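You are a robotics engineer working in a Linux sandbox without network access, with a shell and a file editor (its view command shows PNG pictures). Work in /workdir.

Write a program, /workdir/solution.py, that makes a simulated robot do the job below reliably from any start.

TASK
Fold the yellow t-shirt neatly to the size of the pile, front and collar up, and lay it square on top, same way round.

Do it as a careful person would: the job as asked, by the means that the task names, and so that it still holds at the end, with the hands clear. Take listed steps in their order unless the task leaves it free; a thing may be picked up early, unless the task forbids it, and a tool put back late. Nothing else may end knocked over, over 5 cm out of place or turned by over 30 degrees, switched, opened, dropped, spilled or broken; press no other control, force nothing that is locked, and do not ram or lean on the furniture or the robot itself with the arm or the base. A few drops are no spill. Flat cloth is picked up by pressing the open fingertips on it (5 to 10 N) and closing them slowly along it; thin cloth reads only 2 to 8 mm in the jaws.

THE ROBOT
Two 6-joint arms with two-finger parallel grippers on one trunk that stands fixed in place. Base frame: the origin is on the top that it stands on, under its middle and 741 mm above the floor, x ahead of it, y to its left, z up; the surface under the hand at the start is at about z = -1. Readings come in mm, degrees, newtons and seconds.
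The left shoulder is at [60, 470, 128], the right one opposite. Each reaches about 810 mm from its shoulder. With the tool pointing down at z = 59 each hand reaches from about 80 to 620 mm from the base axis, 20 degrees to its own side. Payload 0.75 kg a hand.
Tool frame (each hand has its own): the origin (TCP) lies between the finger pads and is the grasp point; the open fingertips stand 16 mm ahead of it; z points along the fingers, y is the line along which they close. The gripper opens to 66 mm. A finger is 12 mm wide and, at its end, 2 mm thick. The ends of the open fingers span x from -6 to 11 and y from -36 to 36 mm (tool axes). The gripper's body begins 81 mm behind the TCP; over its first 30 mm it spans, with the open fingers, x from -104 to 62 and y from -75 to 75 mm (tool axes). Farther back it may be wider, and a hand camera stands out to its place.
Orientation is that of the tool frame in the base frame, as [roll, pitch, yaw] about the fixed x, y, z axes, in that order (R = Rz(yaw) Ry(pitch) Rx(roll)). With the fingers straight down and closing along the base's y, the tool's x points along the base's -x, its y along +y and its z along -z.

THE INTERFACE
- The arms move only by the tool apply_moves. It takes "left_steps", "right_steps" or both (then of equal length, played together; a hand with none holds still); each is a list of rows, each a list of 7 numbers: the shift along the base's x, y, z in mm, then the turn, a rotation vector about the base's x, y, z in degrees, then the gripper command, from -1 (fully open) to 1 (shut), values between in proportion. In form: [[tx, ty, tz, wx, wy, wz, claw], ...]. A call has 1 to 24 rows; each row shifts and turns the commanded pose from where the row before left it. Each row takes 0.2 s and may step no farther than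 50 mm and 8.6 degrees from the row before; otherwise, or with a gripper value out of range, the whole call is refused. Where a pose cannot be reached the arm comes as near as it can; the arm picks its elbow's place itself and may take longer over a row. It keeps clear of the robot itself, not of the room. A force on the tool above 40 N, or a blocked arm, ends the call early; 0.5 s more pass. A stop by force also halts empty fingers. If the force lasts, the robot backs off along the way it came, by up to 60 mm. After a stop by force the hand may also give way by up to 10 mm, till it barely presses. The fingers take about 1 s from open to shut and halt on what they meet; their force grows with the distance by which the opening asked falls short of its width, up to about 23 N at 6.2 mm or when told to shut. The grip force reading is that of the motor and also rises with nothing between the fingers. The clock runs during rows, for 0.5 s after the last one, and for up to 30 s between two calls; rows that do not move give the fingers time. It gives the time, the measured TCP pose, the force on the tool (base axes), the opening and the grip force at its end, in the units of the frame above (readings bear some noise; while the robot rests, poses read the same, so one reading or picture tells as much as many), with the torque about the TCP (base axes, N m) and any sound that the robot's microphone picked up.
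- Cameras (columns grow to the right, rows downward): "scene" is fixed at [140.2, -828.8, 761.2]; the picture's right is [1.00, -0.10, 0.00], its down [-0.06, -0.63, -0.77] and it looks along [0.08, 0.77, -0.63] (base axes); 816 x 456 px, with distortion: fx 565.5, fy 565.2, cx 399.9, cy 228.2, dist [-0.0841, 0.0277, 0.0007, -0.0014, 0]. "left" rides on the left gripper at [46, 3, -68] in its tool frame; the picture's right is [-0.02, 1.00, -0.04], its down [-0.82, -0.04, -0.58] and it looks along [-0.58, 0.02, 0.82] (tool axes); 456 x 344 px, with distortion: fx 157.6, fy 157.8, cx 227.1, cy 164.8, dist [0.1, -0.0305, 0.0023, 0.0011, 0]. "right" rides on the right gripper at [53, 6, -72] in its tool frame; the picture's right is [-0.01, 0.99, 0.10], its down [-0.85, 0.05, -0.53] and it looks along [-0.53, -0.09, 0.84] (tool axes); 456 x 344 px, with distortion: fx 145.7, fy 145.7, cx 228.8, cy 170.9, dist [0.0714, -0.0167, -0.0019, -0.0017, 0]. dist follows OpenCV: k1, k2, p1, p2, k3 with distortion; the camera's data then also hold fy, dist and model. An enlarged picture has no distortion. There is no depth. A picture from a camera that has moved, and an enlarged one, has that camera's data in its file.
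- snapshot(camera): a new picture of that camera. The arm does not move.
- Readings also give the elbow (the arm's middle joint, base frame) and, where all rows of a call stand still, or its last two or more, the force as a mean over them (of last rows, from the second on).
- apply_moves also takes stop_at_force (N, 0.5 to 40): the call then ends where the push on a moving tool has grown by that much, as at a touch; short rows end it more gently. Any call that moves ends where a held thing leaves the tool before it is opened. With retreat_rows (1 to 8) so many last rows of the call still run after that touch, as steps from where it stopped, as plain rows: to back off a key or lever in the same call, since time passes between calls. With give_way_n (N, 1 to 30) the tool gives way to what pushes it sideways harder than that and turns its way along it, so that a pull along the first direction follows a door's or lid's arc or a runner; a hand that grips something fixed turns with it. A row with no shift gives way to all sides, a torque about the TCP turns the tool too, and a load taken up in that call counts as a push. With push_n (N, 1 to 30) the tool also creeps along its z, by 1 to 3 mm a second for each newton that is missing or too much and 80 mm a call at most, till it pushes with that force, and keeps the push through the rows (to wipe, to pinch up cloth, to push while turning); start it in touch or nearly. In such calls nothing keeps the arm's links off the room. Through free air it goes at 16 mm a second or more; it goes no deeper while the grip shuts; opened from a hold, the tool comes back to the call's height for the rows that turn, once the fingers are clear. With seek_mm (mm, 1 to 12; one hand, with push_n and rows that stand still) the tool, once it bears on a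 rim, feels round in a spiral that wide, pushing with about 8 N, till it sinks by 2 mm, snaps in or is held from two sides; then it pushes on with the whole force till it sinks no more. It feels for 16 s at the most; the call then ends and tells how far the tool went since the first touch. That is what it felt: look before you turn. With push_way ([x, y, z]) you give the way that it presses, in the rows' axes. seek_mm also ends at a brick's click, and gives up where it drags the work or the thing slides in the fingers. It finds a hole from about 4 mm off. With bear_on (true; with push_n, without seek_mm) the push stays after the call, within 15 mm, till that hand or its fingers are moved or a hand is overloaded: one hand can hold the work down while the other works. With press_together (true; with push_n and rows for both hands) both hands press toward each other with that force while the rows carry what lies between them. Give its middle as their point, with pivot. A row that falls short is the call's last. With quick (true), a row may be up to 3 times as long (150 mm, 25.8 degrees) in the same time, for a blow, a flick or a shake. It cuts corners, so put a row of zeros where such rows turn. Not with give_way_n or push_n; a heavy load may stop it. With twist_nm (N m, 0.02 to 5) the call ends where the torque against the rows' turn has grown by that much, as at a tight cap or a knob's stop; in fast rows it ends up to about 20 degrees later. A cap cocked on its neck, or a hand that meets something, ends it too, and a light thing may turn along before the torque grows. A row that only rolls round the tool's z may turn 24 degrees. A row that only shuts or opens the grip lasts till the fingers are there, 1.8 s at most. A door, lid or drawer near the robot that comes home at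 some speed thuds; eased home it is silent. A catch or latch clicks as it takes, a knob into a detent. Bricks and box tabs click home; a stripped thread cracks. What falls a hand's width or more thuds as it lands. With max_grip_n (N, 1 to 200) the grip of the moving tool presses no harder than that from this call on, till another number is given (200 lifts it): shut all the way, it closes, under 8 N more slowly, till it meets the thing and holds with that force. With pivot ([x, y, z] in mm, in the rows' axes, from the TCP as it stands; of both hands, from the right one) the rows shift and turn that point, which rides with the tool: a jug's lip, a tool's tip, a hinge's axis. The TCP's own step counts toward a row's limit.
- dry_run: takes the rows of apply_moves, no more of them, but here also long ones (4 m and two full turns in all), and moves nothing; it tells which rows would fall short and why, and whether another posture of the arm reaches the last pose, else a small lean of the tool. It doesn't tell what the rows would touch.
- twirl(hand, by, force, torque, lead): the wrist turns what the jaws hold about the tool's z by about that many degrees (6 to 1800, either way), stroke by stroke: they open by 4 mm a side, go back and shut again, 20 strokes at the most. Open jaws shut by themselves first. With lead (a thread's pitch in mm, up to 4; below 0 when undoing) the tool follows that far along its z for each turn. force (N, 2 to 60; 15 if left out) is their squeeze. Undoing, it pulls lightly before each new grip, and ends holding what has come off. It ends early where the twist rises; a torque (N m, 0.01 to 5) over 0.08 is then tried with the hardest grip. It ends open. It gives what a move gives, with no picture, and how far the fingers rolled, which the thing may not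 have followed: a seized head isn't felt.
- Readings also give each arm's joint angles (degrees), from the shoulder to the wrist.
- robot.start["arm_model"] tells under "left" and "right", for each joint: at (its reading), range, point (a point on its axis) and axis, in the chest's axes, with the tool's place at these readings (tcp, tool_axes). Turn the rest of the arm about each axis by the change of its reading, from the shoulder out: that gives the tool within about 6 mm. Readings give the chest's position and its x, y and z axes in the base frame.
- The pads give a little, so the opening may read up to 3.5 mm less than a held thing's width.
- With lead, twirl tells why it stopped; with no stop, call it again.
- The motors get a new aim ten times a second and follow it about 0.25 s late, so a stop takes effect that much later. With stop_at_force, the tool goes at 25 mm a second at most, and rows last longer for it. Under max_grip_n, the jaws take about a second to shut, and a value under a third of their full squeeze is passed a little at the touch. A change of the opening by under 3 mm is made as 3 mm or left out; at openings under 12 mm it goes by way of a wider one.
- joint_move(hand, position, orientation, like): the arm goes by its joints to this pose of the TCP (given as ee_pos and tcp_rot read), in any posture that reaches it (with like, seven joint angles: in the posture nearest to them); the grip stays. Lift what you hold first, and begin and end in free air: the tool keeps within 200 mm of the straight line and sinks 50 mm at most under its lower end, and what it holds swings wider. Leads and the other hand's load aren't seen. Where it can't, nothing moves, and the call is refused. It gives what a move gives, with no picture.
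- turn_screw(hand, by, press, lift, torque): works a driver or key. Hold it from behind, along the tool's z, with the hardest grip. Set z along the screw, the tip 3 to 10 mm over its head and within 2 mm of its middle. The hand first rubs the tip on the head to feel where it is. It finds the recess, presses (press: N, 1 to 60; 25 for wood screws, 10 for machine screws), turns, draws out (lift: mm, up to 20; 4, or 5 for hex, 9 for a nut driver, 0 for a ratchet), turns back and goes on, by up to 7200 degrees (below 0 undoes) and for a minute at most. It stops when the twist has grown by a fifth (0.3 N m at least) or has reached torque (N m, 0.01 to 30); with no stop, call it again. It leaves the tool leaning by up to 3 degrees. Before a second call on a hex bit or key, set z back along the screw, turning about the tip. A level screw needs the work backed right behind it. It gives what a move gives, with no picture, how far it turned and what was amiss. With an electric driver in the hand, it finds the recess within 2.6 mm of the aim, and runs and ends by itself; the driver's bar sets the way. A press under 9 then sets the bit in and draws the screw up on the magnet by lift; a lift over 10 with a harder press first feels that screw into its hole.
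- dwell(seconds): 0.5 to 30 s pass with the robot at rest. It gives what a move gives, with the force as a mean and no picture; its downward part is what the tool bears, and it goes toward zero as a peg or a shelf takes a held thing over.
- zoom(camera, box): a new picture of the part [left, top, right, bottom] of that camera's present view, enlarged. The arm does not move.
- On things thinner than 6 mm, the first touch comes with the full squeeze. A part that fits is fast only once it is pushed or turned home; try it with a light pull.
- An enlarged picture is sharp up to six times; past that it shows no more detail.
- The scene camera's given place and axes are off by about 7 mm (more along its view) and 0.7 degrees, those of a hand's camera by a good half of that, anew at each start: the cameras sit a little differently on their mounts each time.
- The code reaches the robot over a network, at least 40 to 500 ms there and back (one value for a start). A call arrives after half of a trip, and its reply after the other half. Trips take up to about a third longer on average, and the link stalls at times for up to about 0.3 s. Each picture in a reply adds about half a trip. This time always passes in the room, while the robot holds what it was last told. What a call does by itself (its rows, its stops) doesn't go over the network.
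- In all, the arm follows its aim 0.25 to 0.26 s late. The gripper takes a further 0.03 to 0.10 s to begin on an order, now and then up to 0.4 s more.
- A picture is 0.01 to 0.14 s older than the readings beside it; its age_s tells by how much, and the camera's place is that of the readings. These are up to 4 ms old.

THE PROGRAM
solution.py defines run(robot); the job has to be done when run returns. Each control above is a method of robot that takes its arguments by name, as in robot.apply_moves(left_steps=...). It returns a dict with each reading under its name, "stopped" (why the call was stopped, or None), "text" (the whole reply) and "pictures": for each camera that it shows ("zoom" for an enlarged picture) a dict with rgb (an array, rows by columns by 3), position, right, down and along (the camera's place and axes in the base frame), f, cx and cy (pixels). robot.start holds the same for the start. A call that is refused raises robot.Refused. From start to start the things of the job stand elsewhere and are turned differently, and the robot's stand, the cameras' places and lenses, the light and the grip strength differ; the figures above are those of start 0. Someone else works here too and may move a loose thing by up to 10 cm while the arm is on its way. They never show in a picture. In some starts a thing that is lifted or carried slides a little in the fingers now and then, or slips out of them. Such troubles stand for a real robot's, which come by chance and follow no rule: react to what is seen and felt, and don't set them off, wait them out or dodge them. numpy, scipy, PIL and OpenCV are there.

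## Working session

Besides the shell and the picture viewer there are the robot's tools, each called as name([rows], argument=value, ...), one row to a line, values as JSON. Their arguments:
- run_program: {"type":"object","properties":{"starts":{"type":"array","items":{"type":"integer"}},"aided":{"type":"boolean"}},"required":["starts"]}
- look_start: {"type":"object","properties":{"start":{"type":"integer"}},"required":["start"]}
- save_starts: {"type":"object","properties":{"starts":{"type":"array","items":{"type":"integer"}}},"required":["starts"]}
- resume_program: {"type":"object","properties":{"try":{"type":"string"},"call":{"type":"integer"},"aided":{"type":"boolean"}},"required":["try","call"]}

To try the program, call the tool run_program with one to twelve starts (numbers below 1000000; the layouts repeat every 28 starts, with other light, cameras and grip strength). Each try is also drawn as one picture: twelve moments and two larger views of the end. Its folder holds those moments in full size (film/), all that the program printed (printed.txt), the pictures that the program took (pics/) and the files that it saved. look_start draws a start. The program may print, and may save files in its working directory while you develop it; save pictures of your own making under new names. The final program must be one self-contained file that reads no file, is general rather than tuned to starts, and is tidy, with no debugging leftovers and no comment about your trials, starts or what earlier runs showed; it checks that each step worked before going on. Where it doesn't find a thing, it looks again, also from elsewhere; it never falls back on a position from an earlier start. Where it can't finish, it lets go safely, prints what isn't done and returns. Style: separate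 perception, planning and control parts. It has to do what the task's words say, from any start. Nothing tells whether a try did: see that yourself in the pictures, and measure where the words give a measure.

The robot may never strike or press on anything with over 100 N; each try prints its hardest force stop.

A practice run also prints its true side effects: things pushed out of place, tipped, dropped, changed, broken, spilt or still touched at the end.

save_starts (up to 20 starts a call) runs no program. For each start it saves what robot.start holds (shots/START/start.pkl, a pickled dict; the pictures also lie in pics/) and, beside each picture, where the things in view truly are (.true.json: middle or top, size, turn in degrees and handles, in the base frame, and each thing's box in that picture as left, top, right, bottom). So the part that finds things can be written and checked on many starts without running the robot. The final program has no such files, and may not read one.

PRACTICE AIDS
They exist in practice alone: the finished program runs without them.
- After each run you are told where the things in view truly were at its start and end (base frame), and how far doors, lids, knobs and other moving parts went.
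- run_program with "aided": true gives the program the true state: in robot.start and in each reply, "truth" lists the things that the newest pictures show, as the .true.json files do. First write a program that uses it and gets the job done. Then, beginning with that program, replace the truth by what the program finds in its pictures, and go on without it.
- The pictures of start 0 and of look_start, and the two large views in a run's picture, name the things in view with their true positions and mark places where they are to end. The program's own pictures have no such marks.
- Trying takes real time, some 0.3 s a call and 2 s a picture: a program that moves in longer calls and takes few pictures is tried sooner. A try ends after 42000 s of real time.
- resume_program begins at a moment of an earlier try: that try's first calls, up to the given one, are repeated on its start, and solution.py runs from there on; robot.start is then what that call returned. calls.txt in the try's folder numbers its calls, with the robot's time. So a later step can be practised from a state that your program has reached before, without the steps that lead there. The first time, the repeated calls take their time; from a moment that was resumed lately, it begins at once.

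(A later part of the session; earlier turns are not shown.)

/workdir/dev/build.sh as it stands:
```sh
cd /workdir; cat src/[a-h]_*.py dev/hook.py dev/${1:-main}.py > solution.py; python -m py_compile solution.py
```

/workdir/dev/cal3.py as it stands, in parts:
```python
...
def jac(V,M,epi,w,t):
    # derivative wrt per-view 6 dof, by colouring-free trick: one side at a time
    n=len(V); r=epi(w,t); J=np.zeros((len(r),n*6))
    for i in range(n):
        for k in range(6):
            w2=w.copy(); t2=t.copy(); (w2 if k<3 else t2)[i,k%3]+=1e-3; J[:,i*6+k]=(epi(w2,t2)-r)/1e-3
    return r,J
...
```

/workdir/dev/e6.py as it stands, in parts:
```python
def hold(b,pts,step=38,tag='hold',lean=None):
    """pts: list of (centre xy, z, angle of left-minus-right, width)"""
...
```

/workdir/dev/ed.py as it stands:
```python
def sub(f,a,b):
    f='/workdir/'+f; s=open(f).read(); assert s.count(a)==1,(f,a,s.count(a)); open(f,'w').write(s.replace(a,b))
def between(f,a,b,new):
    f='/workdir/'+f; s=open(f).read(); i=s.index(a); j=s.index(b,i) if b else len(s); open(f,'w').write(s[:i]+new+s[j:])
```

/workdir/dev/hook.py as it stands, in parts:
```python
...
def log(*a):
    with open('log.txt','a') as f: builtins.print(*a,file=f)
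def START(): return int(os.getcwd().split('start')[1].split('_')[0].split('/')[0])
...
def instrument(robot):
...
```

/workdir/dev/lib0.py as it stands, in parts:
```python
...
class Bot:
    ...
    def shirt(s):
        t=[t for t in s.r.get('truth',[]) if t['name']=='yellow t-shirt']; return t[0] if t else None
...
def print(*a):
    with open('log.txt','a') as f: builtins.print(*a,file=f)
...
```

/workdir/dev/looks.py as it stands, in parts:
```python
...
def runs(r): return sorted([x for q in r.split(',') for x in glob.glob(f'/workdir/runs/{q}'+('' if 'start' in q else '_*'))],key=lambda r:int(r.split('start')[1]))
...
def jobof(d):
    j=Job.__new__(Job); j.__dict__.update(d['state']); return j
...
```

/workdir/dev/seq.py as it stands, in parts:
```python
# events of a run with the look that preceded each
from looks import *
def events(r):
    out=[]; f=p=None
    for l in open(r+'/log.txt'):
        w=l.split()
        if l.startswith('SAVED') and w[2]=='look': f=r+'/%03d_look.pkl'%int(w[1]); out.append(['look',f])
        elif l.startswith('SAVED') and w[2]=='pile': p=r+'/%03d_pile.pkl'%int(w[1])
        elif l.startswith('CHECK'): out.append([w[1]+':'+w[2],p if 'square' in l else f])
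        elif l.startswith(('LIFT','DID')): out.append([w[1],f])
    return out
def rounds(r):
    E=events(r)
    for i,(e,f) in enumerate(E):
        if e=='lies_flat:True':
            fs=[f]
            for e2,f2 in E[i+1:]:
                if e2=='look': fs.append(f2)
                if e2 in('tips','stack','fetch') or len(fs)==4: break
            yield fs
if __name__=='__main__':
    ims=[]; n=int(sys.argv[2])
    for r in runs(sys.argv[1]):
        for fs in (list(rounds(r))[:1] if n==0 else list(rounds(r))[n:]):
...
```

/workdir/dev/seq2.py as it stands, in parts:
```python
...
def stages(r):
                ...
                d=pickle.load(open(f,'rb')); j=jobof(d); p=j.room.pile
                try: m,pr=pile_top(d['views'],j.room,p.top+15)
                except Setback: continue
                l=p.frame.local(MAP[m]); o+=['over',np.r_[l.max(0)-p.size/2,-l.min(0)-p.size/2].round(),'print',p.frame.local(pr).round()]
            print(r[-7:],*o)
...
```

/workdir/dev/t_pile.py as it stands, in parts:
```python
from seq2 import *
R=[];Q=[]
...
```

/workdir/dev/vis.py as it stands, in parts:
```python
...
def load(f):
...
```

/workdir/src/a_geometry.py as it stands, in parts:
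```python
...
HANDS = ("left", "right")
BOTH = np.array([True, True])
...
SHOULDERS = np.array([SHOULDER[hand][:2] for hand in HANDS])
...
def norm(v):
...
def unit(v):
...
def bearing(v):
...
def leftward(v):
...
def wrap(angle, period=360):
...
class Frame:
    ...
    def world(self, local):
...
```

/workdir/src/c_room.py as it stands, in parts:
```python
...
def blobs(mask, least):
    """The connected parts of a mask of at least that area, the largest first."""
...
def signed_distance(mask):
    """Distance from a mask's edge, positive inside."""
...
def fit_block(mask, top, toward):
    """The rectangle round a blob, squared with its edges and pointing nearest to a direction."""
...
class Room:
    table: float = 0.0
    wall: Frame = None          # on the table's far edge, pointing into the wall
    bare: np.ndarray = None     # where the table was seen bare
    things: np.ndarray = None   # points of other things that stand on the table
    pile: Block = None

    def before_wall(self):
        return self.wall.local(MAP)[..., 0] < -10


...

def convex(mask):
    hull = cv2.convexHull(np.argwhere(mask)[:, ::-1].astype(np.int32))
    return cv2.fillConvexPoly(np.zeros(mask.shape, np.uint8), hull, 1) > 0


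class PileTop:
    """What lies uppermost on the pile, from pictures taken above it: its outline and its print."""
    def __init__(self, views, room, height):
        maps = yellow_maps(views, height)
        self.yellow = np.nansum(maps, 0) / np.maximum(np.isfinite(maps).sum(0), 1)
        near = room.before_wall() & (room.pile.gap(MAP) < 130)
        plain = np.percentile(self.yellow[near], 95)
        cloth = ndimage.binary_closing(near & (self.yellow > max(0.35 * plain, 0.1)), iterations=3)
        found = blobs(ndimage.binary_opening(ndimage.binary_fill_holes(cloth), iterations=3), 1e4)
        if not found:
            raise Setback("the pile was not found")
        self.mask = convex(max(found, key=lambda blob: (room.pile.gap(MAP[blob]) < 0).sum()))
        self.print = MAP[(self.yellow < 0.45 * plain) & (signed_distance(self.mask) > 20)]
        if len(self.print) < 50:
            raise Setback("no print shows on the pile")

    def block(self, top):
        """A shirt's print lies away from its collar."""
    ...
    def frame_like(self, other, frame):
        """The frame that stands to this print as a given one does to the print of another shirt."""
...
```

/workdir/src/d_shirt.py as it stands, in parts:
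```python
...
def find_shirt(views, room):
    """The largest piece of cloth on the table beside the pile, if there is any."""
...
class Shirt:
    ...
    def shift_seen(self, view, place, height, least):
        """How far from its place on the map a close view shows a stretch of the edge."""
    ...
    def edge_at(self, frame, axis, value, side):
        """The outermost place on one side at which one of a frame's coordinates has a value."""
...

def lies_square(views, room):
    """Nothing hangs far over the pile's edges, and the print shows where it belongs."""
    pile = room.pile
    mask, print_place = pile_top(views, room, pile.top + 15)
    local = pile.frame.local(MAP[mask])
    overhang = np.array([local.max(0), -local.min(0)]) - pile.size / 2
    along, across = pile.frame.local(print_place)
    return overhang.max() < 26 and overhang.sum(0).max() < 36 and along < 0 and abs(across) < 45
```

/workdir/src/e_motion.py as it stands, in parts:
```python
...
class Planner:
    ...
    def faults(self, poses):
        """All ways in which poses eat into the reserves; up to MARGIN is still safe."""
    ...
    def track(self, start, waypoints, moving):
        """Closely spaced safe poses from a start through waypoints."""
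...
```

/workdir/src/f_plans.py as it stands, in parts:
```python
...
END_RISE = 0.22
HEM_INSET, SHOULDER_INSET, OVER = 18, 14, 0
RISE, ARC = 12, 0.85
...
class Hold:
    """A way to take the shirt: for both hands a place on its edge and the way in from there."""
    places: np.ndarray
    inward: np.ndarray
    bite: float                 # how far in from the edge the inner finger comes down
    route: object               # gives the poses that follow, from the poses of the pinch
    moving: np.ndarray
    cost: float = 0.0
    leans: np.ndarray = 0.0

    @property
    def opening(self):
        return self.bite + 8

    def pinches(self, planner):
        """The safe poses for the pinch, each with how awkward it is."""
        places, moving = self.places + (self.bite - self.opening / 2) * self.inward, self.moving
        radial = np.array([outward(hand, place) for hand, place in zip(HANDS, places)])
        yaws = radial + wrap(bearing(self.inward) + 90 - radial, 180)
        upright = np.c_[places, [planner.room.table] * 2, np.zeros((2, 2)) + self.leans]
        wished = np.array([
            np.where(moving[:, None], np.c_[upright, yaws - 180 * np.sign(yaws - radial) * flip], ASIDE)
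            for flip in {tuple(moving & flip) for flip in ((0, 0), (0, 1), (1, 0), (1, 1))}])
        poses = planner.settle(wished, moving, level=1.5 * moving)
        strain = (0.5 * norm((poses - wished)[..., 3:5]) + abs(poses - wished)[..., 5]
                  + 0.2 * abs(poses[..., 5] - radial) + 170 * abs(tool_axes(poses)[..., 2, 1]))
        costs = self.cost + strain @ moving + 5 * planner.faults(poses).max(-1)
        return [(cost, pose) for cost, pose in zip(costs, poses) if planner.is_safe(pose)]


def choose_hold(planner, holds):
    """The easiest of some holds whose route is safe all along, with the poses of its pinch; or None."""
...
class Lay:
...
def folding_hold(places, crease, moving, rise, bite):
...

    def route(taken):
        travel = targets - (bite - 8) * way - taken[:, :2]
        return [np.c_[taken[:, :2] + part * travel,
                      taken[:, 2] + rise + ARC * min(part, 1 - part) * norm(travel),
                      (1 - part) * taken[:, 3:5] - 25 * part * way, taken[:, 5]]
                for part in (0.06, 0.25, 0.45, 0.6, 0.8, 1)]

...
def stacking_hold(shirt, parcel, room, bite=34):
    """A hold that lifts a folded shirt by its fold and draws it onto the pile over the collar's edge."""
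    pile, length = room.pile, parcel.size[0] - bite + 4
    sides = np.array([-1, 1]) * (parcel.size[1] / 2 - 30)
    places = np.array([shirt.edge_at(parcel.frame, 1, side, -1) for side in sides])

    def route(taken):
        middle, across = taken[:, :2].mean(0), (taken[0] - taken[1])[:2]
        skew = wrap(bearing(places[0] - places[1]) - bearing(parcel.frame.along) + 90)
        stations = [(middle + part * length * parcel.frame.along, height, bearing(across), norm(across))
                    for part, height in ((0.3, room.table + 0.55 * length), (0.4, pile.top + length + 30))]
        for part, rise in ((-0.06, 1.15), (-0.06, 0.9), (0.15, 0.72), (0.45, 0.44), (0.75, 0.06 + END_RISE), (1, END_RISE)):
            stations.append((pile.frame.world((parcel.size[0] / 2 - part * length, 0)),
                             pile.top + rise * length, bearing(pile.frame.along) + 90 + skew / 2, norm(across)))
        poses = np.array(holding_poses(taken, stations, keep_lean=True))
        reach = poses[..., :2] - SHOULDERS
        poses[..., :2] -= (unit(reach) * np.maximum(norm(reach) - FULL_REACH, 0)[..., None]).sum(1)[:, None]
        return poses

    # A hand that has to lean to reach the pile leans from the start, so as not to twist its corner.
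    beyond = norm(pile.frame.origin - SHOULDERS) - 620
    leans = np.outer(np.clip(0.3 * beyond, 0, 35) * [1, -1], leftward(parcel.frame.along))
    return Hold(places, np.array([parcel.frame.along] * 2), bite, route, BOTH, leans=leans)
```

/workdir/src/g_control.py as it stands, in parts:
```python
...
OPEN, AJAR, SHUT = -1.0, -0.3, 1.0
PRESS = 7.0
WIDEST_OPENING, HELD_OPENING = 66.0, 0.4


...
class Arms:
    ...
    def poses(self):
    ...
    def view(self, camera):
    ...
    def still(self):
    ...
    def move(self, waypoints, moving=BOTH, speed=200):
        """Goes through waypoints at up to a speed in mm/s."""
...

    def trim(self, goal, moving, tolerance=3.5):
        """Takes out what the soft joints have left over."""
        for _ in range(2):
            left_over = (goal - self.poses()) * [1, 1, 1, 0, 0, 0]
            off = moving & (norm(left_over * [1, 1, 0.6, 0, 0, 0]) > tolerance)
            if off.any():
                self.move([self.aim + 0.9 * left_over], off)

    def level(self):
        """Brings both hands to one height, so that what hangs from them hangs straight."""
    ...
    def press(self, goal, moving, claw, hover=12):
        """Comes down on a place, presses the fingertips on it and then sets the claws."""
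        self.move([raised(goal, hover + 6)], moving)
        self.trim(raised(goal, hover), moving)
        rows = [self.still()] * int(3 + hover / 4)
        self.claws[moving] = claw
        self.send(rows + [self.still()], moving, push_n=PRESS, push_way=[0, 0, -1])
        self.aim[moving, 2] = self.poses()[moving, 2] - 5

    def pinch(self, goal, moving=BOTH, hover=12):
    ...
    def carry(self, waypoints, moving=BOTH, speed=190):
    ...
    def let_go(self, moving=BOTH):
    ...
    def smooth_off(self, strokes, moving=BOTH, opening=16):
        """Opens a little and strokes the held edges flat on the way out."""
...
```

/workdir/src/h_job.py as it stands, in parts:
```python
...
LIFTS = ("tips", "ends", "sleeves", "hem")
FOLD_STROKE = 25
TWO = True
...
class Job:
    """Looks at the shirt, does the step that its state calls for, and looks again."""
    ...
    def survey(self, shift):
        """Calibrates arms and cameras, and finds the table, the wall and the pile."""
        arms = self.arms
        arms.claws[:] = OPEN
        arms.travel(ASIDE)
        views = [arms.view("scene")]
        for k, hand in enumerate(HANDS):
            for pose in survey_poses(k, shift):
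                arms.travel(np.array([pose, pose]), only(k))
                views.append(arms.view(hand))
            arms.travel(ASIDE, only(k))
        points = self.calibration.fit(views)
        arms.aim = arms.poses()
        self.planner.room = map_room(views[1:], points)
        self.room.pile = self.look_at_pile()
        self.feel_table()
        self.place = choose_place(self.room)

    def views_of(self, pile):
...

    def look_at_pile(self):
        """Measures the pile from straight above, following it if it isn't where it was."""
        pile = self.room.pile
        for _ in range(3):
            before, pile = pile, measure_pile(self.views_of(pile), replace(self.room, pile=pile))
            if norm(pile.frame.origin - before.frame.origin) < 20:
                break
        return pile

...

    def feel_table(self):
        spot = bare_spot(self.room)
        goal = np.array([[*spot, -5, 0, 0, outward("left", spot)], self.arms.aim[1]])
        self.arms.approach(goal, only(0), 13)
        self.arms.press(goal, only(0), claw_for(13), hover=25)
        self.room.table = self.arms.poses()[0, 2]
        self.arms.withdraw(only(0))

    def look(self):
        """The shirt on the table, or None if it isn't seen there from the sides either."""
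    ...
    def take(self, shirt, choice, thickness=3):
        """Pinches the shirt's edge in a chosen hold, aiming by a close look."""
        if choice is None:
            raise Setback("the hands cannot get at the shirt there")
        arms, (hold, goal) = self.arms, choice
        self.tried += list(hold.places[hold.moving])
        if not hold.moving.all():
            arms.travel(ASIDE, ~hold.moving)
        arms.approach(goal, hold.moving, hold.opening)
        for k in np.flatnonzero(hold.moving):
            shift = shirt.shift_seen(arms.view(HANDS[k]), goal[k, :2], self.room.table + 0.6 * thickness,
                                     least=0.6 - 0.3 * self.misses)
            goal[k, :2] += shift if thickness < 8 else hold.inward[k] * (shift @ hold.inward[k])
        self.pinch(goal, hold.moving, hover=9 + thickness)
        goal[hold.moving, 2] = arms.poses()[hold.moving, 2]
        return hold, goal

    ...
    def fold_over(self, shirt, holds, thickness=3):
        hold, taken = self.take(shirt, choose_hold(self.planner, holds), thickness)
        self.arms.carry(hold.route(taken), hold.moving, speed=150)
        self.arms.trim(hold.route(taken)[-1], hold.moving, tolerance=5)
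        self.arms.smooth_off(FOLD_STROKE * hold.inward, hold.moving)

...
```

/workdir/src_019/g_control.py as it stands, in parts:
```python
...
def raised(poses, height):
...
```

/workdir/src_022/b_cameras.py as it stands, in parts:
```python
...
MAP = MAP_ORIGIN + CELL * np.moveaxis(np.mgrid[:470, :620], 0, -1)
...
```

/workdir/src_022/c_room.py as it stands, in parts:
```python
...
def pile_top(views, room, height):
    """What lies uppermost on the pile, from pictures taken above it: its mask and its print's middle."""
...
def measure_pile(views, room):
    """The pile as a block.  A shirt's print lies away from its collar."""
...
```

```bash
cd /workdir/dev; python - <<'E'
from ed import *
sub('src/c_room.py','''        found = blobs(ndimage.binary_opening(ndimage.binary_fill_holes(cloth), iterations=3), 1e4)
''','''        found = lobes(ndimage.binary_opening(ndimage.binary_fill_holes(cloth), iterations=3))
''')
sub('src/c_room.py','''def convex(mask):''','''def lobes(mask):
    """The large parts of a mask, cut apart at its narrow places."""
    cores, count = ndimage.label(signed_distance(mask) > 30)
    nearest = cores[tuple(ndimage.distance_transform_edt(cores == 0, return_indices=True)[1])]
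    return [blob for k in range(count) for blob in blobs(mask & (nearest == k + 1), 1e4)]


def convex(mask):''')
between('src/d_shirt.py','def lies_square(',None,'''def lies_square(views, room):
    """Nothing hangs far over the pile's edges, and the print lies as that of the shirt below does."""
    pile = room.pile
    top = PileTop(views, room, pile.top + 20)
    local = pile.frame.local(MAP[top.mask])
    overhang = np.array([local.max(0), -local.min(0)]) - pile.size / 2
    likeness, frame = top.frame_like(room.sample, pile.frame)
    ends = np.outer([0.5, -0.5], [pile.size[0], 0])
    astray = abs(pile.frame.local(frame.world(ends)) - ends)
    return overhang.max() < 22 and overhang.sum(0).max() < 30 and likeness > 0.7 and astray.max() < 28
''')
sub('src/c_room.py','''    pile: Block = None
''','''    pile: Block = None
    sample: object = None       # the look of the pile's own top shirt
''')
between('src/h_job.py','    def look_at_pile','    def feel_table','''    def measure_pile(self):
        """The room with the pile as seen from straight above, following it if it isn't where it was."""
        room = self.room
        for _ in range(3):
            before = room.pile
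            top = PileTop(self.views_of(before), room, before.top - 6)
            room = replace(room, pile=top.block(before.top), sample=top)
            if norm(room.pile.frame.origin - before.frame.origin) < 20:
                break
        return room

    def find_pile_again(self):
        room = self.measure_pile()
        if abs(room.pile.size - self.room.pile.size).max() < 10:
            self.planner.room = room

''')
sub('src/h_job.py','self.room.pile = self.look_at_pile()','self.planner.room = self.measure_pile()')
# stack
between('src/f_plans.py','    sides = np.array([-1, 1])','    def route(taken):\n        middle, across = taken[:, :2].mean(0), (taken[0] - taken[1])[:2]\n        skew','''    fold = parcel.frame.local([shirt.edge_at(parcel.frame, 1, side, -1) for side in (-55, 55)])[:, 0].mean()
    sides = [parcel.frame.local(shirt.edge_at(parcel.frame, 0, fold + bite, side))[1] - side * GRIP_INSET
             for side in (-1, 1)]
    places = parcel.frame.world([(fold, side) for side in sides])

''')
sub('src/f_plans.py','''        skew = wrap(bearing(places[0] - places[1]) - bearing(parcel.frame.along) + 90)
''','')
sub('src/f_plans.py',' + 90 + skew / 2,',' + 90,')
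sub('src/f_plans.py','HEM_INSET, SHOULDER_INSET, OVER = 18, 14, 0','HEM_INSET, SHOULDER_INSET, OVER, GRIP_INSET = 22, 3, -6, 18')
sub('src/f_plans.py','''    leans: np.ndarray = 0.0

    @property
    def opening(self):
        return self.bite + 8
''','''    leans: np.ndarray = 0.0
    spare: float = 8.0          # how far outside the edge the outer finger comes down

    @property
    def opening(self):
        return self.bite + self.spare
''')
between('src/h_job.py','        for k in np.flatnonzero(hold.moving):\n            shift','        self.pinch(goal, hold','''        shifts = np.array([
            shirt.shift_seen(arms.view(HANDS[k]), goal[k, :2], self.room.table + 0.6 * thickness,
                             least=0.6 - 0.3 * self.misses)
            for k in np.flatnonzero(hold.moving)])
        if thickness > 3:   # on a folded shirt the two hands stay abreast
            shifts = hold.inward[0] * (shifts @ hold.inward[0]).mean()
        goal[hold.moving, :2] += shifts
''')
sub('src/h_job.py','FOLD_STROKE = 25','FOLD_STROKE = 15')
sub('src/g_control.py','self.trim(raised(goal, hover), moving)','self.trim(raised(goal, hover), moving, tolerance=2.5)')
sub('src/g_control.py','[1, 1, 0.6, 0, 0, 0]','[1, 1, 0.5, 0, 0, 0]')
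sub('dev/seq2.py','m,pr=pile_top(d[\'views\'],j.room,p.top+15)','m=PileTop(d[\'views\'],j.room,p.top+20).mask')
sub('dev/seq2.py',"'print',p.frame.local(pr).round()","'neck',tr(d) and p.frame.local(np.array(tr(d)['neck'])).round()")
E
python t_pile.py 024 | tail -5; for s in 33 38 48 39; do tac ../runs/024_start$s/log.txt | sed -n '1,/SHIFT/p' | tac | grep -E 'press|trim' | head -8 | cut -c1-150; done
```

```text
024_start47 score 0.98 angle -4.0 neck [124. -17.] true [106. -11.] over [10.  5.  3. 10.]
024_start48 score 0.98 angle -12.0 neck [120. -58.] true [115. -57.] over [14. 10.  8. 20.]
024_start49 score 0.97 angle 3.0 neck [100.  15.] true [78. 19.] over [-7. 13. 12. -6.]
27 [223.7 188.2   2.2   0.9   0.6] [2.3 2.  3.6 2.5 0.7] [219.9 185.5  -4.5  -3.1  -0.3] [229.3 194.3   7.7   5.2   2.2]
[13.  -2.4] [6.2 4.9]
  #188 [4] t275 press/move/follow 1 l [286 182  29   5 -33 -82] err [-5.3 -0.1  1.3] F [0.4, -0.7, 1.8] op 41.9
  #188 [4] t275 press/move/follow 1 r [289  75  29   1   3 -82] err [-3.8 -2.  -1.2] F [-1.9, -2.9, 0.7] op 41.9
  #189 [11] t276 trim/move/follow 1 l [290 182  23   5 -33 -82] err [-6.8  1.4  0.2] F [-1.0, 0.7, 2.0] op 41.9
  #189 [11] t276 trim/move/follow 1 r [293  77  25   1   4 -82] err [-5.  -3.4 -3.4] F [-3.5, -8.0, -0.5] op 41.9
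  #190 [55] t279 pinch/pinch/press 10 l [290 182  23   5 -33 -82] err [ -2.5  -0.6 -15.1] F [-0.9, 0.2, 7.0] op 6.5
  #190 [55] t279 pinch/pinch/press 10 r [293  77  25   1   4 -82] err [ -4.1   2.8 -22. ] F [0.6, 5.0, 8.2] op 6.2
  #194 [15] t289 trim/move/follow 1 l [  81 -183   97    3  -33  -84] err [  3.4   5.2 -11.3] F [0.6, 6.6, 0.0] op 6.2
  #195 [15] t290 trim/move/follow 1 l [  80 -185  101    3  -33  -84] err [  3.4   6.1 -12.4] F [1.2, 6.1, -0.6] op 6.2
  #216 [5] t293 press/move/follow 1 l [ 307  140   32   16    8 -104] err [ 1.  -1.   3.4] F [1.5, -0.8, 1.7] op 41.8
  #216 [5] t293 press/move/follow 1 r [302  29  32 -11  28  89] err [-1.8  0.3  3. ] F [0.3, 0.3, 1.5] op 42.2
  #217 [9] t294 trim/move/follow 1 l [ 306  141   24   16    8 -104] err [ 1.1 -0.3  3.3] F [0.0, -0.1, 1.7] op 41.8
  #217 [9] t294 trim/move/follow 1 r [304  28  24 -11  28  89] err [-2.   0.4  2.7] F [0.0, 1.7, 1.5] op 42.2
  #218 [57] t297 pinch/pinch/press 10 l [ 306  141   24   16    8 -104] err [  2.   -3.2 -15.8] F [-0.2, -0.2, 8.6] op 4.1
  #218 [57] t297 pinch/pinch/press 10 r [304  28  24 -11  28  89] err [ -2.1   6.5 -13.7] F [-1.0, 1.0, 8.4] op 6.7
  #222 [16] t308 trim/move/follow 1 l [  78 -195  101   -9  -45 -101] err [  6.8  -1.7 -21.1] F [2.4, -8.1, -0.7] op 3.7
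  #222 [16] t308 trim/move/follow 1 r [  63 -308   87    1    6   79] err [3.  1.8 2.7] F [1.2, 2.8, 1.4] op 5.9
  #189 [15] t254 press/move/follow 1 l [ 327  192   32   16    8 -106] err [0.8 0.7 2.9] F [0.4, -0.3, 1.5] op 42.1
  #189 [15] t254 press/move/follow 1 r [317  78  32  -9  27  86] err [ 0.3 -1.1  2.8] F [0.4, 0.3, 1.8] op 41.9
  #190 [11] t255 trim/move/follow 1 l [ 327  192   24   16    8 -106] err [1.9 0.6 3. ] F [0.3, -0.3, 1.8] op 42.1
  #190 [11] t255 trim/move/follow 1 r [317  79  24 -10  27  86] err [-0.9 -1.1  2.1] F [0.8, -0.6, 1.7] op 41.9
  #191 [52] t259 pinch/pinch/press 10 l [ 327  192   24   16    8 -106] err [  2.7  -2.2 -16.1] F [-0.3, 0.8, 9.4] op 5.7
  #191 [52] t259 pinch/pinch/press 10 r [317  79  24 -10  27  86] err [ -2.8   4.3 -17.7] F [-0.5, 1.5, 9.5] op 9.1
  #195 [14] t270 trim/move/follow 1 l [  45 -191  103    6  -44  -82] err [  7.5   2.7 -11.5] F [1.8, 5.9, -0.1] op 4.9
  #207 [18] t300 press/move/follow 1 l [318 165  27  -6 -46 -97] err [-4.7 -2.8  1. ] F [0.4, -0.6, 2.4] op 41.9
  #207 [18] t300 press/move/follow 1 r [306  62  27   2   9  80] err [ 1.  -1.   6.6] F [0.5, 1.5, 2.1] op 41.9
  #208 [13] t301 trim/move/follow 1 l [323 168  20  -6 -46 -97] err [-6.7 -2.4 -0.2] F [-2.3, 0.9, 1.3] op 41.9
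  #208 [13] t301 trim/move/follow 1 r [305  63  15   2   9  80] err [ 2.1 -1.6  6.3] F [0.7, 0.5, 1.9] op 41.9
  #209 [78] t305 pinch/pinch/press 10 l [323 168  20  -6 -46 -97] err [ -2.1  -4.2 -13.4] F [-0.9, 0.2, 9.0] op 6.3
  #209 [78] t305 pinch/pinch/press 10 r [305  63  15   2   9  80] err [ -2.6   3.6 -10.6] F [-0.7, 1.3, 8.2] op 6.6
  #213 [15] t315 trim/move/follow 1 l [ 130 -247   99   19  -42  -66] err [  8.5   0.5 -12.4] F [0.6, 8.0, -0.1] op 5.9
  #213 [15] t315 trim/move/follow 1 r [ 178 -343   85   -4    8  114] err [ 1.3 -0.6  5.7] F [2.7, 1.3, 0.7] op 5.9
```

```bash
cd /workdir/dev; python - <<'E'
from seq2 import *
import re
def P(l):
    a,e=re.findall(r'\[([^\]]*)\]',l)[1:3]; return np.array(a.split(),float),np.array(e.split(),float)
R=[]
for r in runs('022,024'):
    g={}
    for l in open(r+'/log.txt'):
        if not l.startswith('  #'): continue
        h=l.split()[5]
        if 'press/move/follow' in l: g[h]=P(l)
        elif 'pinch/press' in l and h in g:
            a,e=P(l); a0,e0=g.pop(h)
            if a0[2]<45 and norm(a[:2]-a0[:2])<25: R.append(np.r_[e0[:2],a[:2]-a0[:2],e[:2],a0[:2],h=='l',norm(a0[3:5])])
R=np.array(R); e0,t,e=R[:,:2],R[:,2:4],R[:,4:6]; m=norm(t)>1
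print(len(R),m.sum()); rms=lambda x:np.sqrt((x**2).mean(0))
print('trimmed: final-goal',rms((t+e)[m]),'final-aim',rms(e[m]),'first err',rms(e0[m]),' untrimmed',rms(e[~m]))
for k in (0,1):
  for h in (1,0):
    s=R[:,8]==h; A=np.c_[e0[s,k],t[s,k],np.ones(s.sum())]; c=np.linalg.lstsq(A,e[s,k],rcond=None)[0]; print('xy'[k],'rl'[h],['%.2f'%x for x in c],'%.1f'%np.std(e[s,k]-A@c),'mean final-goal %.1f'%(t+e)[s,k].mean())
E
```

```text
655 547
trimmed: final-goal [3.  4.6] final-aim [3.2 4.4] first err [3.1 2. ]  untrimmed [2.6 3.3]
x l ['0.37', '-0.30', '1.64'] 1.9 mean final-goal 2.2
x r ['1.02', '0.05', '0.60'] 2.7 mean final-goal 0.6
y l ['0.01', '-0.65', '-2.78'] 2.0 mean final-goal -2.9
y r ['0.44', '-0.39', '3.94'] 3.1 mean final-goal 4.0
```

```bash
cd /workdir/dev; python - <<'E'
from ed import *
between('src/g_control.py','        self.move([raised(goal, hover + 6)]','        rows = [self.still()] * int(3','''        above = raised(goal, hover + 6)
        above[:, :2] -= CREEP * unit(goal[:, :2] - SHOULDERS)
        self.move([above], moving)
        left_over = (above - self.poses()) * [0.6, 0.6, 0.7, 0, 0, 0]
        self.move([raised(self.aim + left_over, -6)], moving)
''')
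sub('src/g_control.py','PRESS = 7.0\n','PRESS = 7.0\nCREEP = 3.5     # how far a hand gives way from its shoulder as it presses\n')
sub('src/g_control.py','def trim(self, goal, moving, tolerance=3.5):','def trim(self, goal, moving):')
sub('src/g_control.py','> tolerance)','> 4.5)')
sub('src/g_control.py','0.9 * left_over','0.8 * left_over')
sub('src/h_job.py',', tolerance=5)',')')
E
cat > main.py <<'E'
_run=run
VAR=dict(A=(34,8,0),B=(22,10,0),C=(34,20,0),D=(30,14,14),E=(46,14,0))
class Done(BaseException): pass
def run(robot):
    global MOST_STEPS,TWO
    MOST_STEPS=11; st=START()
    TWO=st%2==0
    spy=instrument(robot)
    for n in ('is_strip','is_parcel','lies_square'): globals()[n]=lambda *a,f=globals()[n]:f(*a) or True
    def T(): return [t for t in spy.truth if t['name']=='yellow t-shirt'][0]
    def trial(job,shirt,name):
        bite,spare,tilt=VAR[name]; arms=job.arms; t0=T()
        parcel=fit_block(shirt.mask,0,job.place.along)
        hold=stacking_hold(shirt,parcel,job.room,bite); hold.spare=spare
        choice=choose_hold(job.planner,[hold])
        if choice is None: log('TRIAL',name,'cannot'); return
        choice[1][:,3:5]+=tilt*parcel.frame.along
        hold,taken=job.take(shirt,choice,thickness=18); p=arms.poses(); op=[arms.reading[h+'_opening'] for h in HANDS]
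        L=parcel.size[0]-bite
        def at(u,z):
            q=taken.copy(); q[:,:2]+=u*L*parcel.frame.along; q[:,2]=job.room.table+z*L; return q
        arms.carry([at(0.3,0.6),at(0.85,1.0),at(0.9,1.35)]); arms.level(); arms.view('scene'); t=T(); q=arms.poses()
        f=lambda t,p:[round((np.array(x)-p[:,:3].mean(0))@unit((p[0]-p[1])[:3])) for x in [t['neck']]+t['own_corners'][:2]]
        log('TRIAL',name,'before',f(t0,p),'after',f(t,q),'drop',round(q[:,2].mean()-t['neck'][2]),'size',parcel.size.round(),'gap',round(norm((p[0]-p[1])[:2])),'du',np.diff(parcel.frame.local(p)[:,0]),'op',op,'z',p[:,2]-job.room.table,p[:,3:5].ravel().round())
        arms.carry([at(0.9,0.92),at(0.75,0.72),at(0.5,0.44),at(0.25,0.25),at(0,0.16)],speed=120)
        arms.smooth_off(np.outer([-12]*2,parcel.frame.along),opening=26)
    def stack(job,shirt):
        for i in range(5):
            try: trial(job,shirt,'ABCDE'[(st+2*i)%5])
            except Setback: job.arms.let_go()
            if i<4: shirt=job.look()
        raise Done
    Job.stack=stack
    try: _run(spy)
    except Done: pass
E
sh build.sh; python - <<'E'
from seq2 import *
for r in runs('024'):
    fs=stages(r)[-1]; d=pickle.load(open(fs[2],'rb')); j=jobof(d); s=find_shirt(d['views'],j.room); c=choose_hold(j.planner,[stacking_hold(s,fit_block(s.mask,0,j.place.along),j.room)])
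    print(r[-7:],c and (round(norm((c[1][0]-c[1][1])[:2])),c[1][:,3:].ravel().round(),j.planner.faults(j.planner.track(c[1],c[0].route(c[1]),BOTH)).max().round()))
E
```

```text
start31 (132, array([  1., -39., -89.,   0.,   3.,  95.]), np.float64(1.0))
start32 (118, array([ -6., -46., -98.,   0.,   2.,  82.]), np.float64(0.0))
start33 (118, array([  4., -28., -82.,  -0.,   2., -82.]), np.float64(0.0))
start35 (130, array([  2., -43., -87.,  -0.,  -0.,  97.]), np.float64(0.0))
start37 (108, array([ -2., -31., -93.,  -0.,   4., -91.]), np.float64(0.0))
start38 (120, array([ -0., -43., -90.,   0.,   5.,  90.]), np.float64(0.0))
start39 (120, array([ -6., -43., -98.,   1.,   5.,  82.]), np.float64(0.0))
start40 (115, array([  3., -42., -86.,  -1.,   8.,  94.]), np.float64(0.0))
start43 (122, array([  1., -38., -88.,  -0.,   9.,  92.]), np.float64(0.0))
start47 (131, array([  5., -27., 100.,  -1.,   5., 101.]), np.float64(0.0))
start48 (117, array([ -3., -45., -93.,   0.,   4.,  87.]), np.float64(0.0))
start49 (128, array([  1., -40., -88.,  -0.,   5.,  92.]), np.float64(0.0))
```

```bash
cd /workdir/dev; python - <<'E'
from ed import *
sub('dev/main.py','E=(46,14,0))','E=(46,14,0),F=(34,14,0))')
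sub('dev/main.py','''        choice=choose_hold(job.planner,[hold])
''','''        if name=='F': hold.leans=np.outer([30,-30],leftward(parcel.frame.along)); hold.route=lambda t:[raised(t,100)]
        choice=choose_hold(job.planner,[hold])
''')
sub('dev/main.py',"range(5):","range(6):")
sub('dev/main.py',"'ABCDE'[(st+2*i)%5]","'ABCDEF'[([50,52,53,54,57,58,62,64,69,71,73,79].index(st)+i*(1 if st<60 else -1))%6]")
sub('dev/main.py',"i<4","i<5")
E
sh build.sh
```

```text
(no output)
```

run_program(starts=[50,52,53,54,57,58,62,64,69,71,73,79], aided=true)

```text
start 50: the program ran to its end; ended at 389 s after 283 calls; force stops 0; side effects: none; picture: runs/025_start50/film.png
truly, at the start (base frame, mm): yellow t-shirt middle [149.0, 177.0, 22.0], its own corners (two of the hem, then the upper outer ends) [[166.0, 169.0, -2.0], [137.0, 229.0, -2.0], [118.0, 267.0, 2.0], [208.0, 98.0, -3.0]], the middle of its top edge [158.0, 292.0, -2.0], 24% lying open; price sign middle [514.0, -304.0, 48.0], turned -72.0 degrees; folded yellow t-shirt middle [156.0, -268.0, 48.0], turned -122.0 degrees; folded yellow t-shirt middle [162.0, -271.0, 27.0], turned -121.0 degrees; folded yellow t-shirt middle [159.0, -263.0, 7.0], turned -123.0 degrees; paper plates box middle [567.0, -807.0, 157.0], turned -83.0 degrees; picnic flask middle [252.0, -810.0, 83.0], turned -91.0 degrees; picnic beaker middle [157.0, -808.0, 38.0], turned -91.0 degrees
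truly, at the end (base frame, mm): yellow t-shirt middle [282.0, 67.0, 13.0], its own corners (two of the hem, then the upper outer ends) [[201.0, 233.0, -2.0], [226.0, 4.0, -2.0], [255.0, 75.0, 19.0], [256.0, 194.0, -2.0]], the middle of its top edge [232.0, -19.0, -2.0], 28% lying open; price sign middle [514.0, -304.0, 48.0], turned -72.0 degrees; folded yellow t-shirt middle [156.0, -268.0, 48.0], turned -122.0 degrees; folded yellow t-shirt middle [159.0, -263.0, 7.0], turned -123.0 degrees; folded yellow t-shirt middle [162.0, -271.0, 27.0], turned -121.0 degrees

start 52: the program ran to its end; ended at 584 s after 369 calls; force stops 0; side effects: none; picture: runs/025_start52/film.png
truly, at the start (base frame, mm): yellow t-shirt middle [189.0, 131.0, 25.0], its own corners (two of the hem, then the upper outer ends) [[204.0, 120.0, 0.0], [188.0, 184.0, 0.0], [177.0, 225.0, 4.0], [232.0, 42.0, 0.0]], the middle of its top edge [221.0, 241.0, 1.0], 24% lying open; price sign middle [537.0, -270.0, 51.0], turned -61.0 degrees; folded yellow t-shirt middle [260.0, -196.0, 51.0], turned -75.0 degrees; folded yellow t-shirt middle [272.0, -190.0, 30.0], turned -74.0 degrees; folded yellow t-shirt middle [265.0, -186.0, 9.0], turned -77.0 degrees; picnic flask middle [296.0, -847.0, 85.0], turned -86.0 degrees; paper plates box middle [610.0, -816.0, 159.0], turned -78.0 degrees
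truly, at the end (base frame, mm): yellow t-shirt middle [240.0, 155.0, 19.0], its own corners (two of the hem, then the upper outer ends) [[201.0, 298.0, 1.0], [171.0, 87.0, 31.0], [200.0, 170.0, 15.0], [208.0, 258.0, 0.0]], the middle of its top edge [149.0, 111.0, 1.0], 26% lying open; folded yellow t-shirt middle [261.0, -196.0, 51.0], turned -75.0 degrees; folded yellow t-shirt middle [272.0, -190.0, 30.0], turned -74.0 degrees; folded yellow t-shirt middle [265.0, -186.0, 9.0], turned -77.0 degrees; price sign middle [537.0, -270.0, 51.0], turned -61.0 degrees
Trying again, since the cloth slipped out of the fingers.

start 53: the program ran to its end; ended at 473 s after 305 calls; force stops 0; side effects: none; picture: runs/025_start53/film.png
truly, at the start (base frame, mm): yellow t-shirt middle [129.0, 127.0, 17.0], its own corners (two of the hem, then the upper outer ends) [[147.0, 120.0, -7.0], [114.0, 178.0, -7.0], [92.0, 214.0, -3.0], [194.0, 52.0, -8.0]], the middle of its top edge [130.0, 242.0, -7.0], 24% lying open; folded yellow t-shirt middle [232.0, -228.0, 43.0], turned -80.0 degrees; price sign middle [573.0, -244.0, 43.0], turned -127.0 degrees; folded yellow t-shirt middle [244.0, -223.0, 22.0], turned -79.0 degrees; folded yellow t-shirt middle [238.0, -221.0, 1.0], turned -81.0 degrees; picnic flask middle [352.0, -843.0, 77.0], turned -85.0 degrees; paper plates box middle [665.0, -803.0, 151.0], turned -76.0 degrees; picnic beaker middle [258.0, -852.0, 33.0], turned -85.0 degrees
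truly, at the end (base frame, mm): yellow t-shirt middle [428.0, 65.0, 2.0], its own corners (two of the hem, then the upper outer ends) [[541.0, 326.0, -1.0], [295.0, 135.0, -4.0], [458.0, -127.0, 5.0], [362.0, 41.0, 15.0]], the middle of its top edge [366.0, -79.0, -7.0], 43% lying open; folded yellow t-shirt middle [232.0, -229.0, 43.0], turned -80.0 degrees; folded yellow t-shirt middle [244.0, -224.0, 22.0], turned -79.0 degrees; folded yellow t-shirt middle [238.0, -222.0, 1.0], turned -81.0 degrees
Trying again, since the shirt is not where it was seen.
Trying again, since the fingers did not catch the cloth.
Trying again, since the shirt is not where it was seen.
Not done: the t-shirt does not lie neatly folded on the pile, since it would not come to lie as it should.

start 54: the program ran to its end; ended at 477 s after 347 calls; force stops 0; side effects: none; picture: runs/025_start54/film.png
truly, at the start (base frame, mm): yellow t-shirt middle [177.0, 155.0, 23.0], its own corners (two of the hem, then the upper outer ends) [[196.0, 155.0, -1.0], [145.0, 198.0, -1.0], [112.0, 225.0, 3.0], [263.0, 108.0, -2.0]], the middle of its top edge [138.0, 264.0, -1.0], 24% lying open; folded yellow t-shirt middle [249.0, -216.0, 49.0], turned -99.0 degrees; folded yellow t-shirt middle [258.0, -224.0, 28.0], turned -98.0 degrees; folded yellow t-shirt middle [252.0, -216.0, 7.0], turned -101.0 degrees; price sign middle [546.0, -304.0, 49.0], turned -56.0 degrees
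truly, at the end (base frame, mm): yellow t-shirt middle [224.0, 145.0, 20.0], its own corners (two of the hem, then the upper outer ends) [[198.0, 320.0, 4.0], [169.0, 69.0, 21.0], [148.0, 46.0, 8.0], [176.0, 281.0, 1.0]], the middle of its top edge [156.0, 94.0, -1.0], 32% lying open; folded yellow t-shirt middle [249.0, -217.0, 49.0], turned -99.0 degrees; folded yellow t-shirt middle [252.0, -216.0, 7.0], turned -100.0 degrees; folded yellow t-shirt middle [258.0, -224.0, 28.0], turned -98.0 degrees

start 57: the program ran to its end; ended at 584 s after 350 calls; force stops 0; side effects: none; picture: runs/025_start57/film.png
truly, at the start (base frame, mm): yellow t-shirt middle [246.0, 58.0, 20.0], its own corners (two of the hem, then the upper outer ends) [[258.0, 44.0, -4.0], [254.0, 110.0, -4.0], [250.0, 152.0, 0.0], [272.0, -38.0, -5.0]], the middle of its top edge [297.0, 161.0, -4.0], 24% lying open; folded yellow t-shirt middle [247.0, -297.0, 46.0], turned -100.0 degrees; folded yellow t-shirt middle [257.0, -304.0, 25.0], turned -99.0 degrees; folded yellow t-shirt middle [251.0, -300.0, 4.0], turned -101.0 degrees
truly, at the end (base frame, mm): yellow t-shirt middle [280.0, 89.0, 11.0], its own corners (two of the hem, then the upper outer ends) [[179.0, 215.0, 1.0], [207.0, 6.0, 3.0], [245.0, 115.0, 8.0], [200.0, 120.0, -2.0]], the middle of its top edge [219.0, 80.0, -4.0], 28% lying open; folded yellow t-shirt middle [247.0, -297.0, 46.0], turned -100.0 degrees; folded yellow t-shirt middle [257.0, -304.0, 25.0], turned -99.0 degrees; folded yellow t-shirt middle [251.0, -300.0, 4.0], turned -101.0 degrees; price sign middle [544.0, -377.0, 46.0], turned -97.0 degrees

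start 58: the program ran to its end; ended at 537 s after 344 calls; force stops 0; side effects: none; picture: runs/025_start58/film.png
truly, at the start (base frame, mm): yellow t-shirt middle [176.0, 89.0, 18.0], its own corners (two of the hem, then the upper outer ends) [[194.0, 85.0, -6.0], [154.0, 138.0, -6.0], [129.0, 172.0, -2.0], [249.0, 23.0, -6.0]], the middle of its top edge [164.0, 204.0, -6.0], 24% lying open; price sign middle [435.0, -389.0, 44.0], turned -61.0 degrees; folded yellow t-shirt middle [157.0, -200.0, 45.0], turned -69.0 degrees; folded yellow t-shirt middle [167.0, -202.0, 24.0], turned -68.0 degrees; paper plates box middle [506.0, -855.0, 153.0], turned -85.0 degrees; folded yellow t-shirt middle [160.0, -197.0, 3.0], turned -71.0 degrees; picnic flask middle [191.0, -849.0, 79.0], turned -93.0 degrees
truly, at the end (base frame, mm): yellow t-shirt middle [216.0, 177.0, 12.0], its own corners (two of the hem, then the upper outer ends) [[224.0, 322.0, 0.0], [134.0, 232.0, -2.0], [152.0, 105.0, 14.0], [218.0, 288.0, -6.0]], the middle of its top edge [123.0, 99.0, -3.0], 33% lying open; folded yellow t-shirt middle [167.0, -203.0, 24.0], turned -69.0 degrees; folded yellow t-shirt middle [155.0, -203.0, 45.0], turned -72.0 degrees; folded yellow t-shirt middle [160.0, -198.0, 3.0], turned -71.0 degrees

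start 62: the program ran to its end; ended at 422 s after 288 calls; force stops 0; side effects: none; picture: runs/025_start62/film.png
truly, at the start (base frame, mm): yellow t-shirt middle [73.0, 190.0, 22.0], its own corners (two of the hem, then the upper outer ends) [[92.0, 187.0, -3.0], [45.0, 235.0, -3.0], [15.0, 264.0, 1.0], [155.0, 135.0, -3.0]], the middle of its top edge [44.0, 301.0, -2.0], 24% lying open; price sign middle [486.0, -265.0, 48.0], turned -36.0 degrees; folded yellow t-shirt middle [185.0, -263.0, 48.0], turned -89.0 degrees; folded yellow t-shirt middle [196.0, -268.0, 27.0], turned -88.0 degrees; picnic flask middle [319.0, -789.0, 82.0], turned -83.0 degrees; folded yellow t-shirt middle [189.0, -264.0, 6.0], turned -90.0 degrees; paper plates box middle [631.0, -742.0, 156.0], turned -75.0 degrees; picnic beaker middle [225.0, -800.0, 37.0], turned -83.0 degrees
truly, at the end (base frame, mm): yellow t-shirt middle [263.0, 122.0, 14.0], its own corners (two of the hem, then the upper outer ends) [[182.0, 249.0, 1.0], [179.0, 58.0, 25.0], [235.0, 166.0, 19.0], [186.0, 155.0, -3.0]], the middle of its top edge [209.0, 83.0, -2.0], 28% lying open; price sign middle [486.0, -265.0, 48.0], turned -36.0 degrees; folded yellow t-shirt middle [185.0, -263.0, 48.0], turned -89.0 degrees; folded yellow t-shirt middle [196.0, -268.0, 27.0], turned -88.0 degrees; folded yellow t-shirt middle [189.0, -264.0, 6.0], turned -90.0 degrees

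start 64: the program ran to its end; ended at 448 s after 327 calls; force stops 0; side effects: none; picture: runs/025_start64/film.png
truly, at the start (base frame, mm): yellow t-shirt middle [247.0, 51.0, 22.0], its own corners (two of the hem, then the upper outer ends) [[266.0, 48.0, -2.0], [220.0, 97.0, -2.0], [191.0, 128.0, 2.0], [327.0, -7.0, -2.0]], the middle of its top edge [222.0, 163.0, -2.0], 24% lying open; folded yellow t-shirt middle [295.0, -275.0, 49.0], turned -65.0 degrees; folded yellow t-shirt middle [305.0, -273.0, 27.0], turned -64.0 degrees; folded yellow t-shirt middle [298.0, -269.0, 7.0], turned -67.0 degrees; price sign middle [581.0, -307.0, 48.0], turned -33.0 degrees
truly, at the end (base frame, mm): yellow t-shirt middle [299.0, 139.0, 17.0], its own corners (two of the hem, then the upper outer ends) [[228.0, 231.0, 9.0], [266.0, -26.0, 0.0], [189.0, 135.0, 2.0], [257.0, 156.0, 23.0]], the middle of its top edge [255.0, 198.0, -2.0], 29% lying open; folded yellow t-shirt middle [295.0, -275.0, 49.0], turned -65.0 degrees; folded yellow t-shirt middle [305.0, -273.0, 27.0], turned -64.0 degrees; folded yellow t-shirt middle [298.0, -269.0, 7.0], turned -67.0 degrees; price sign middle [581.0, -307.0, 48.0], turned -33.0 degrees
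Trying again, since the fingers did not catch the cloth.

start 69: the program ran to its end; ended at 493 s after 310 calls; force stops 1, the hardest at 48 N; side effects: none; picture: runs/025_start69/film.png
truly, at the start (base frame, mm): yellow t-shirt middle [227.0, 161.0, 21.0], its own corners (two of the hem, then the upper outer ends) [[246.0, 162.0, -4.0], [192.0, 201.0, -4.0], [158.0, 226.0, 0.0], [317.0, 120.0, -4.0]], the middle of its top edge [181.0, 266.0, -3.0], 24% lying open; folded yellow t-shirt middle [249.0, -205.0, 47.0], turned -102.0 degrees; folded yellow t-shirt middle [257.0, -212.0, 26.0], turned -101.0 degrees; folded yellow t-shirt middle [252.0, -203.0, 5.0], turned -104.0 degrees; price sign middle [573.0, -225.0, 47.0], turned -111.0 degrees
truly, at the end (base frame, mm): yellow t-shirt middle [236.0, 127.0, 12.0], its own corners (two of the hem, then the upper outer ends) [[144.0, 274.0, 2.0], [177.0, 27.0, 15.0], [180.0, 109.0, 8.0], [141.0, 198.0, -4.0]], the middle of its top edge [202.0, 35.0, -4.0], 31% lying open; folded yellow t-shirt middle [250.0, -212.0, 47.0], turned -100.0 degrees; folded yellow t-shirt middle [258.0, -216.0, 26.0], turned -100.0 degrees; folded yellow t-shirt middle [252.0, -207.0, 5.0], turned -103.0 degrees; price sign middle [573.0, -225.0, 47.0], turned -111.0 degrees

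start 71: the program ran to its end; ended at 527 s after 378 calls; force stops 0; side effects: none; picture: runs/025_start71/film.png
truly, at the start (base frame, mm): yellow t-shirt middle [197.0, 92.0, 20.0], its own corners (two of the hem, then the upper outer ends) [[214.0, 83.0, -4.0], [188.0, 145.0, -4.0], [171.0, 184.0, 0.0], [253.0, 11.0, -4.0]], the middle of its top edge [212.0, 206.0, -4.0], 24% lying open; price sign middle [512.0, -214.0, 46.0], turned -53.0 degrees; folded yellow t-shirt middle [165.0, -234.0, 47.0], turned -96.0 degrees; folded yellow t-shirt middle [175.0, -243.0, 26.0], turned -95.0 degrees; picnic flask middle [295.0, -817.0, 81.0], turned -86.0 degrees; folded yellow t-shirt middle [169.0, -237.0, 5.0], turned -97.0 degrees; paper plates box middle [609.0, -785.0, 155.0], turned -78.0 degrees; picnic beaker middle [200.0, -823.0, 36.0], turned -86.0 degrees
truly, at the end (base frame, mm): yellow t-shirt middle [237.0, 96.0, 16.0], its own corners (two of the hem, then the upper outer ends) [[177.0, 264.0, -3.0], [165.0, -12.0, 19.0], [213.0, 77.0, 0.0], [155.0, 161.0, -3.0]], the middle of its top edge [185.0, 40.0, -2.0], 26% lying open; folded yellow t-shirt middle [165.0, -234.0, 47.0], turned -96.0 degrees; folded yellow t-shirt middle [175.0, -243.0, 26.0], turned -95.0 degrees; folded yellow t-shirt middle [169.0, -238.0, 5.0], turned -97.0 degrees; price sign middle [512.0, -214.0, 46.0], turned -53.0 degrees

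start 73: the program ran to its end; ended at 478 s after 355 calls; force stops 0; side effects: none; picture: runs/025_start73/film.png
truly, at the start (base frame, mm): yellow t-shirt middle [182.0, 112.0, 24.0], its own corners (two of the hem, then the upper outer ends) [[200.0, 106.0, 0.0], [163.0, 162.0, 0.0], [140.0, 197.0, 4.0], [251.0, 41.0, 0.0]], the middle of its top edge [176.0, 226.0, 0.0], 24% lying open; price sign middle [565.0, -233.0, 50.0], turned -69.0 degrees; picnic flask middle [316.0, -792.0, 85.0], turned -85.0 degrees; paper plates box middle [629.0, -753.0, 159.0], turned -77.0 degrees; folded yellow t-shirt middle [130.0, -203.0, 51.0], turned -66.0 degrees; picnic beaker middle [222.0, -800.0, 40.0], turned -85.0 degrees; folded yellow t-shirt middle [141.0, -201.0, 29.0], turned -65.0 degrees; folded yellow t-shirt middle [134.0, -197.0, 9.0], turned -67.0 degrees
truly, at the end (base frame, mm): yellow t-shirt middle [250.0, 156.0, 15.0], its own corners (two of the hem, then the upper outer ends) [[162.0, 280.0, 0.0], [168.0, 94.0, 16.0], [203.0, 153.0, 9.0], [173.0, 193.0, 0.0]], the middle of its top edge [202.0, 134.0, 0.0], 28% lying open; folded yellow t-shirt middle [141.0, -201.0, 29.0], turned -65.0 degrees; folded yellow t-shirt middle [130.0, -203.0, 51.0], turned -66.0 degrees; folded yellow t-shirt middle [134.0, -197.0, 9.0], turned -67.0 degrees; price sign middle [565.0, -233.0, 50.0], turned -69.0 degrees

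start 79: the program ran to its end; ended at 508 s after 297 calls; force stops 0; side effects: none; picture: runs/025_start79/film.png
truly, at the start (base frame, mm): yellow t-shirt middle [155.0, 224.0, 23.0], its own corners (two of the hem, then the upper outer ends) [[173.0, 220.0, -2.0], [130.0, 271.0, -2.0], [103.0, 303.0, 2.0], [232.0, 162.0, -2.0]], the middle of its top edge [135.0, 337.0, -2.0], 24% lying open; picnic flask middle [370.0, -749.0, 83.0], turned -84.0 degrees; picnic beaker middle [276.0, -760.0, 38.0], turned -84.0 degrees; folded yellow t-shirt middle [146.0, -253.0, 49.0], turned -76.0 degrees; folded yellow t-shirt middle [157.0, -247.0, 28.0], turned -75.0 degrees; paper plates box middle [682.0, -704.0, 157.0], turned -76.0 degrees; folded yellow t-shirt middle [150.0, -244.0, 7.0], turned -77.0 degrees; price sign middle [605.0, -189.0, 48.0], turned -110.0 degrees; picnic beaker middle [182.0, -771.0, 38.0], turned -84.0 degrees
truly, at the end (base frame, mm): yellow t-shirt middle [276.0, 115.0, 16.0], its own corners (two of the hem, then the upper outer ends) [[230.0, 220.0, -1.0], [216.0, 49.0, 20.0], [218.0, 120.0, 14.0], [212.0, 143.0, -2.0]], the middle of its top edge [232.0, 64.0, -1.0], 24% lying open; price sign middle [605.0, -189.0, 48.0], turned -110.0 degrees; folded yellow t-shirt middle [144.0, -253.0, 49.0], turned -78.0 degrees; folded yellow t-shirt middle [157.0, -247.0, 28.0], turned -75.0 degrees; folded yellow t-shirt middle [150.0, -244.0, 7.0], turned -78.0 degrees
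```

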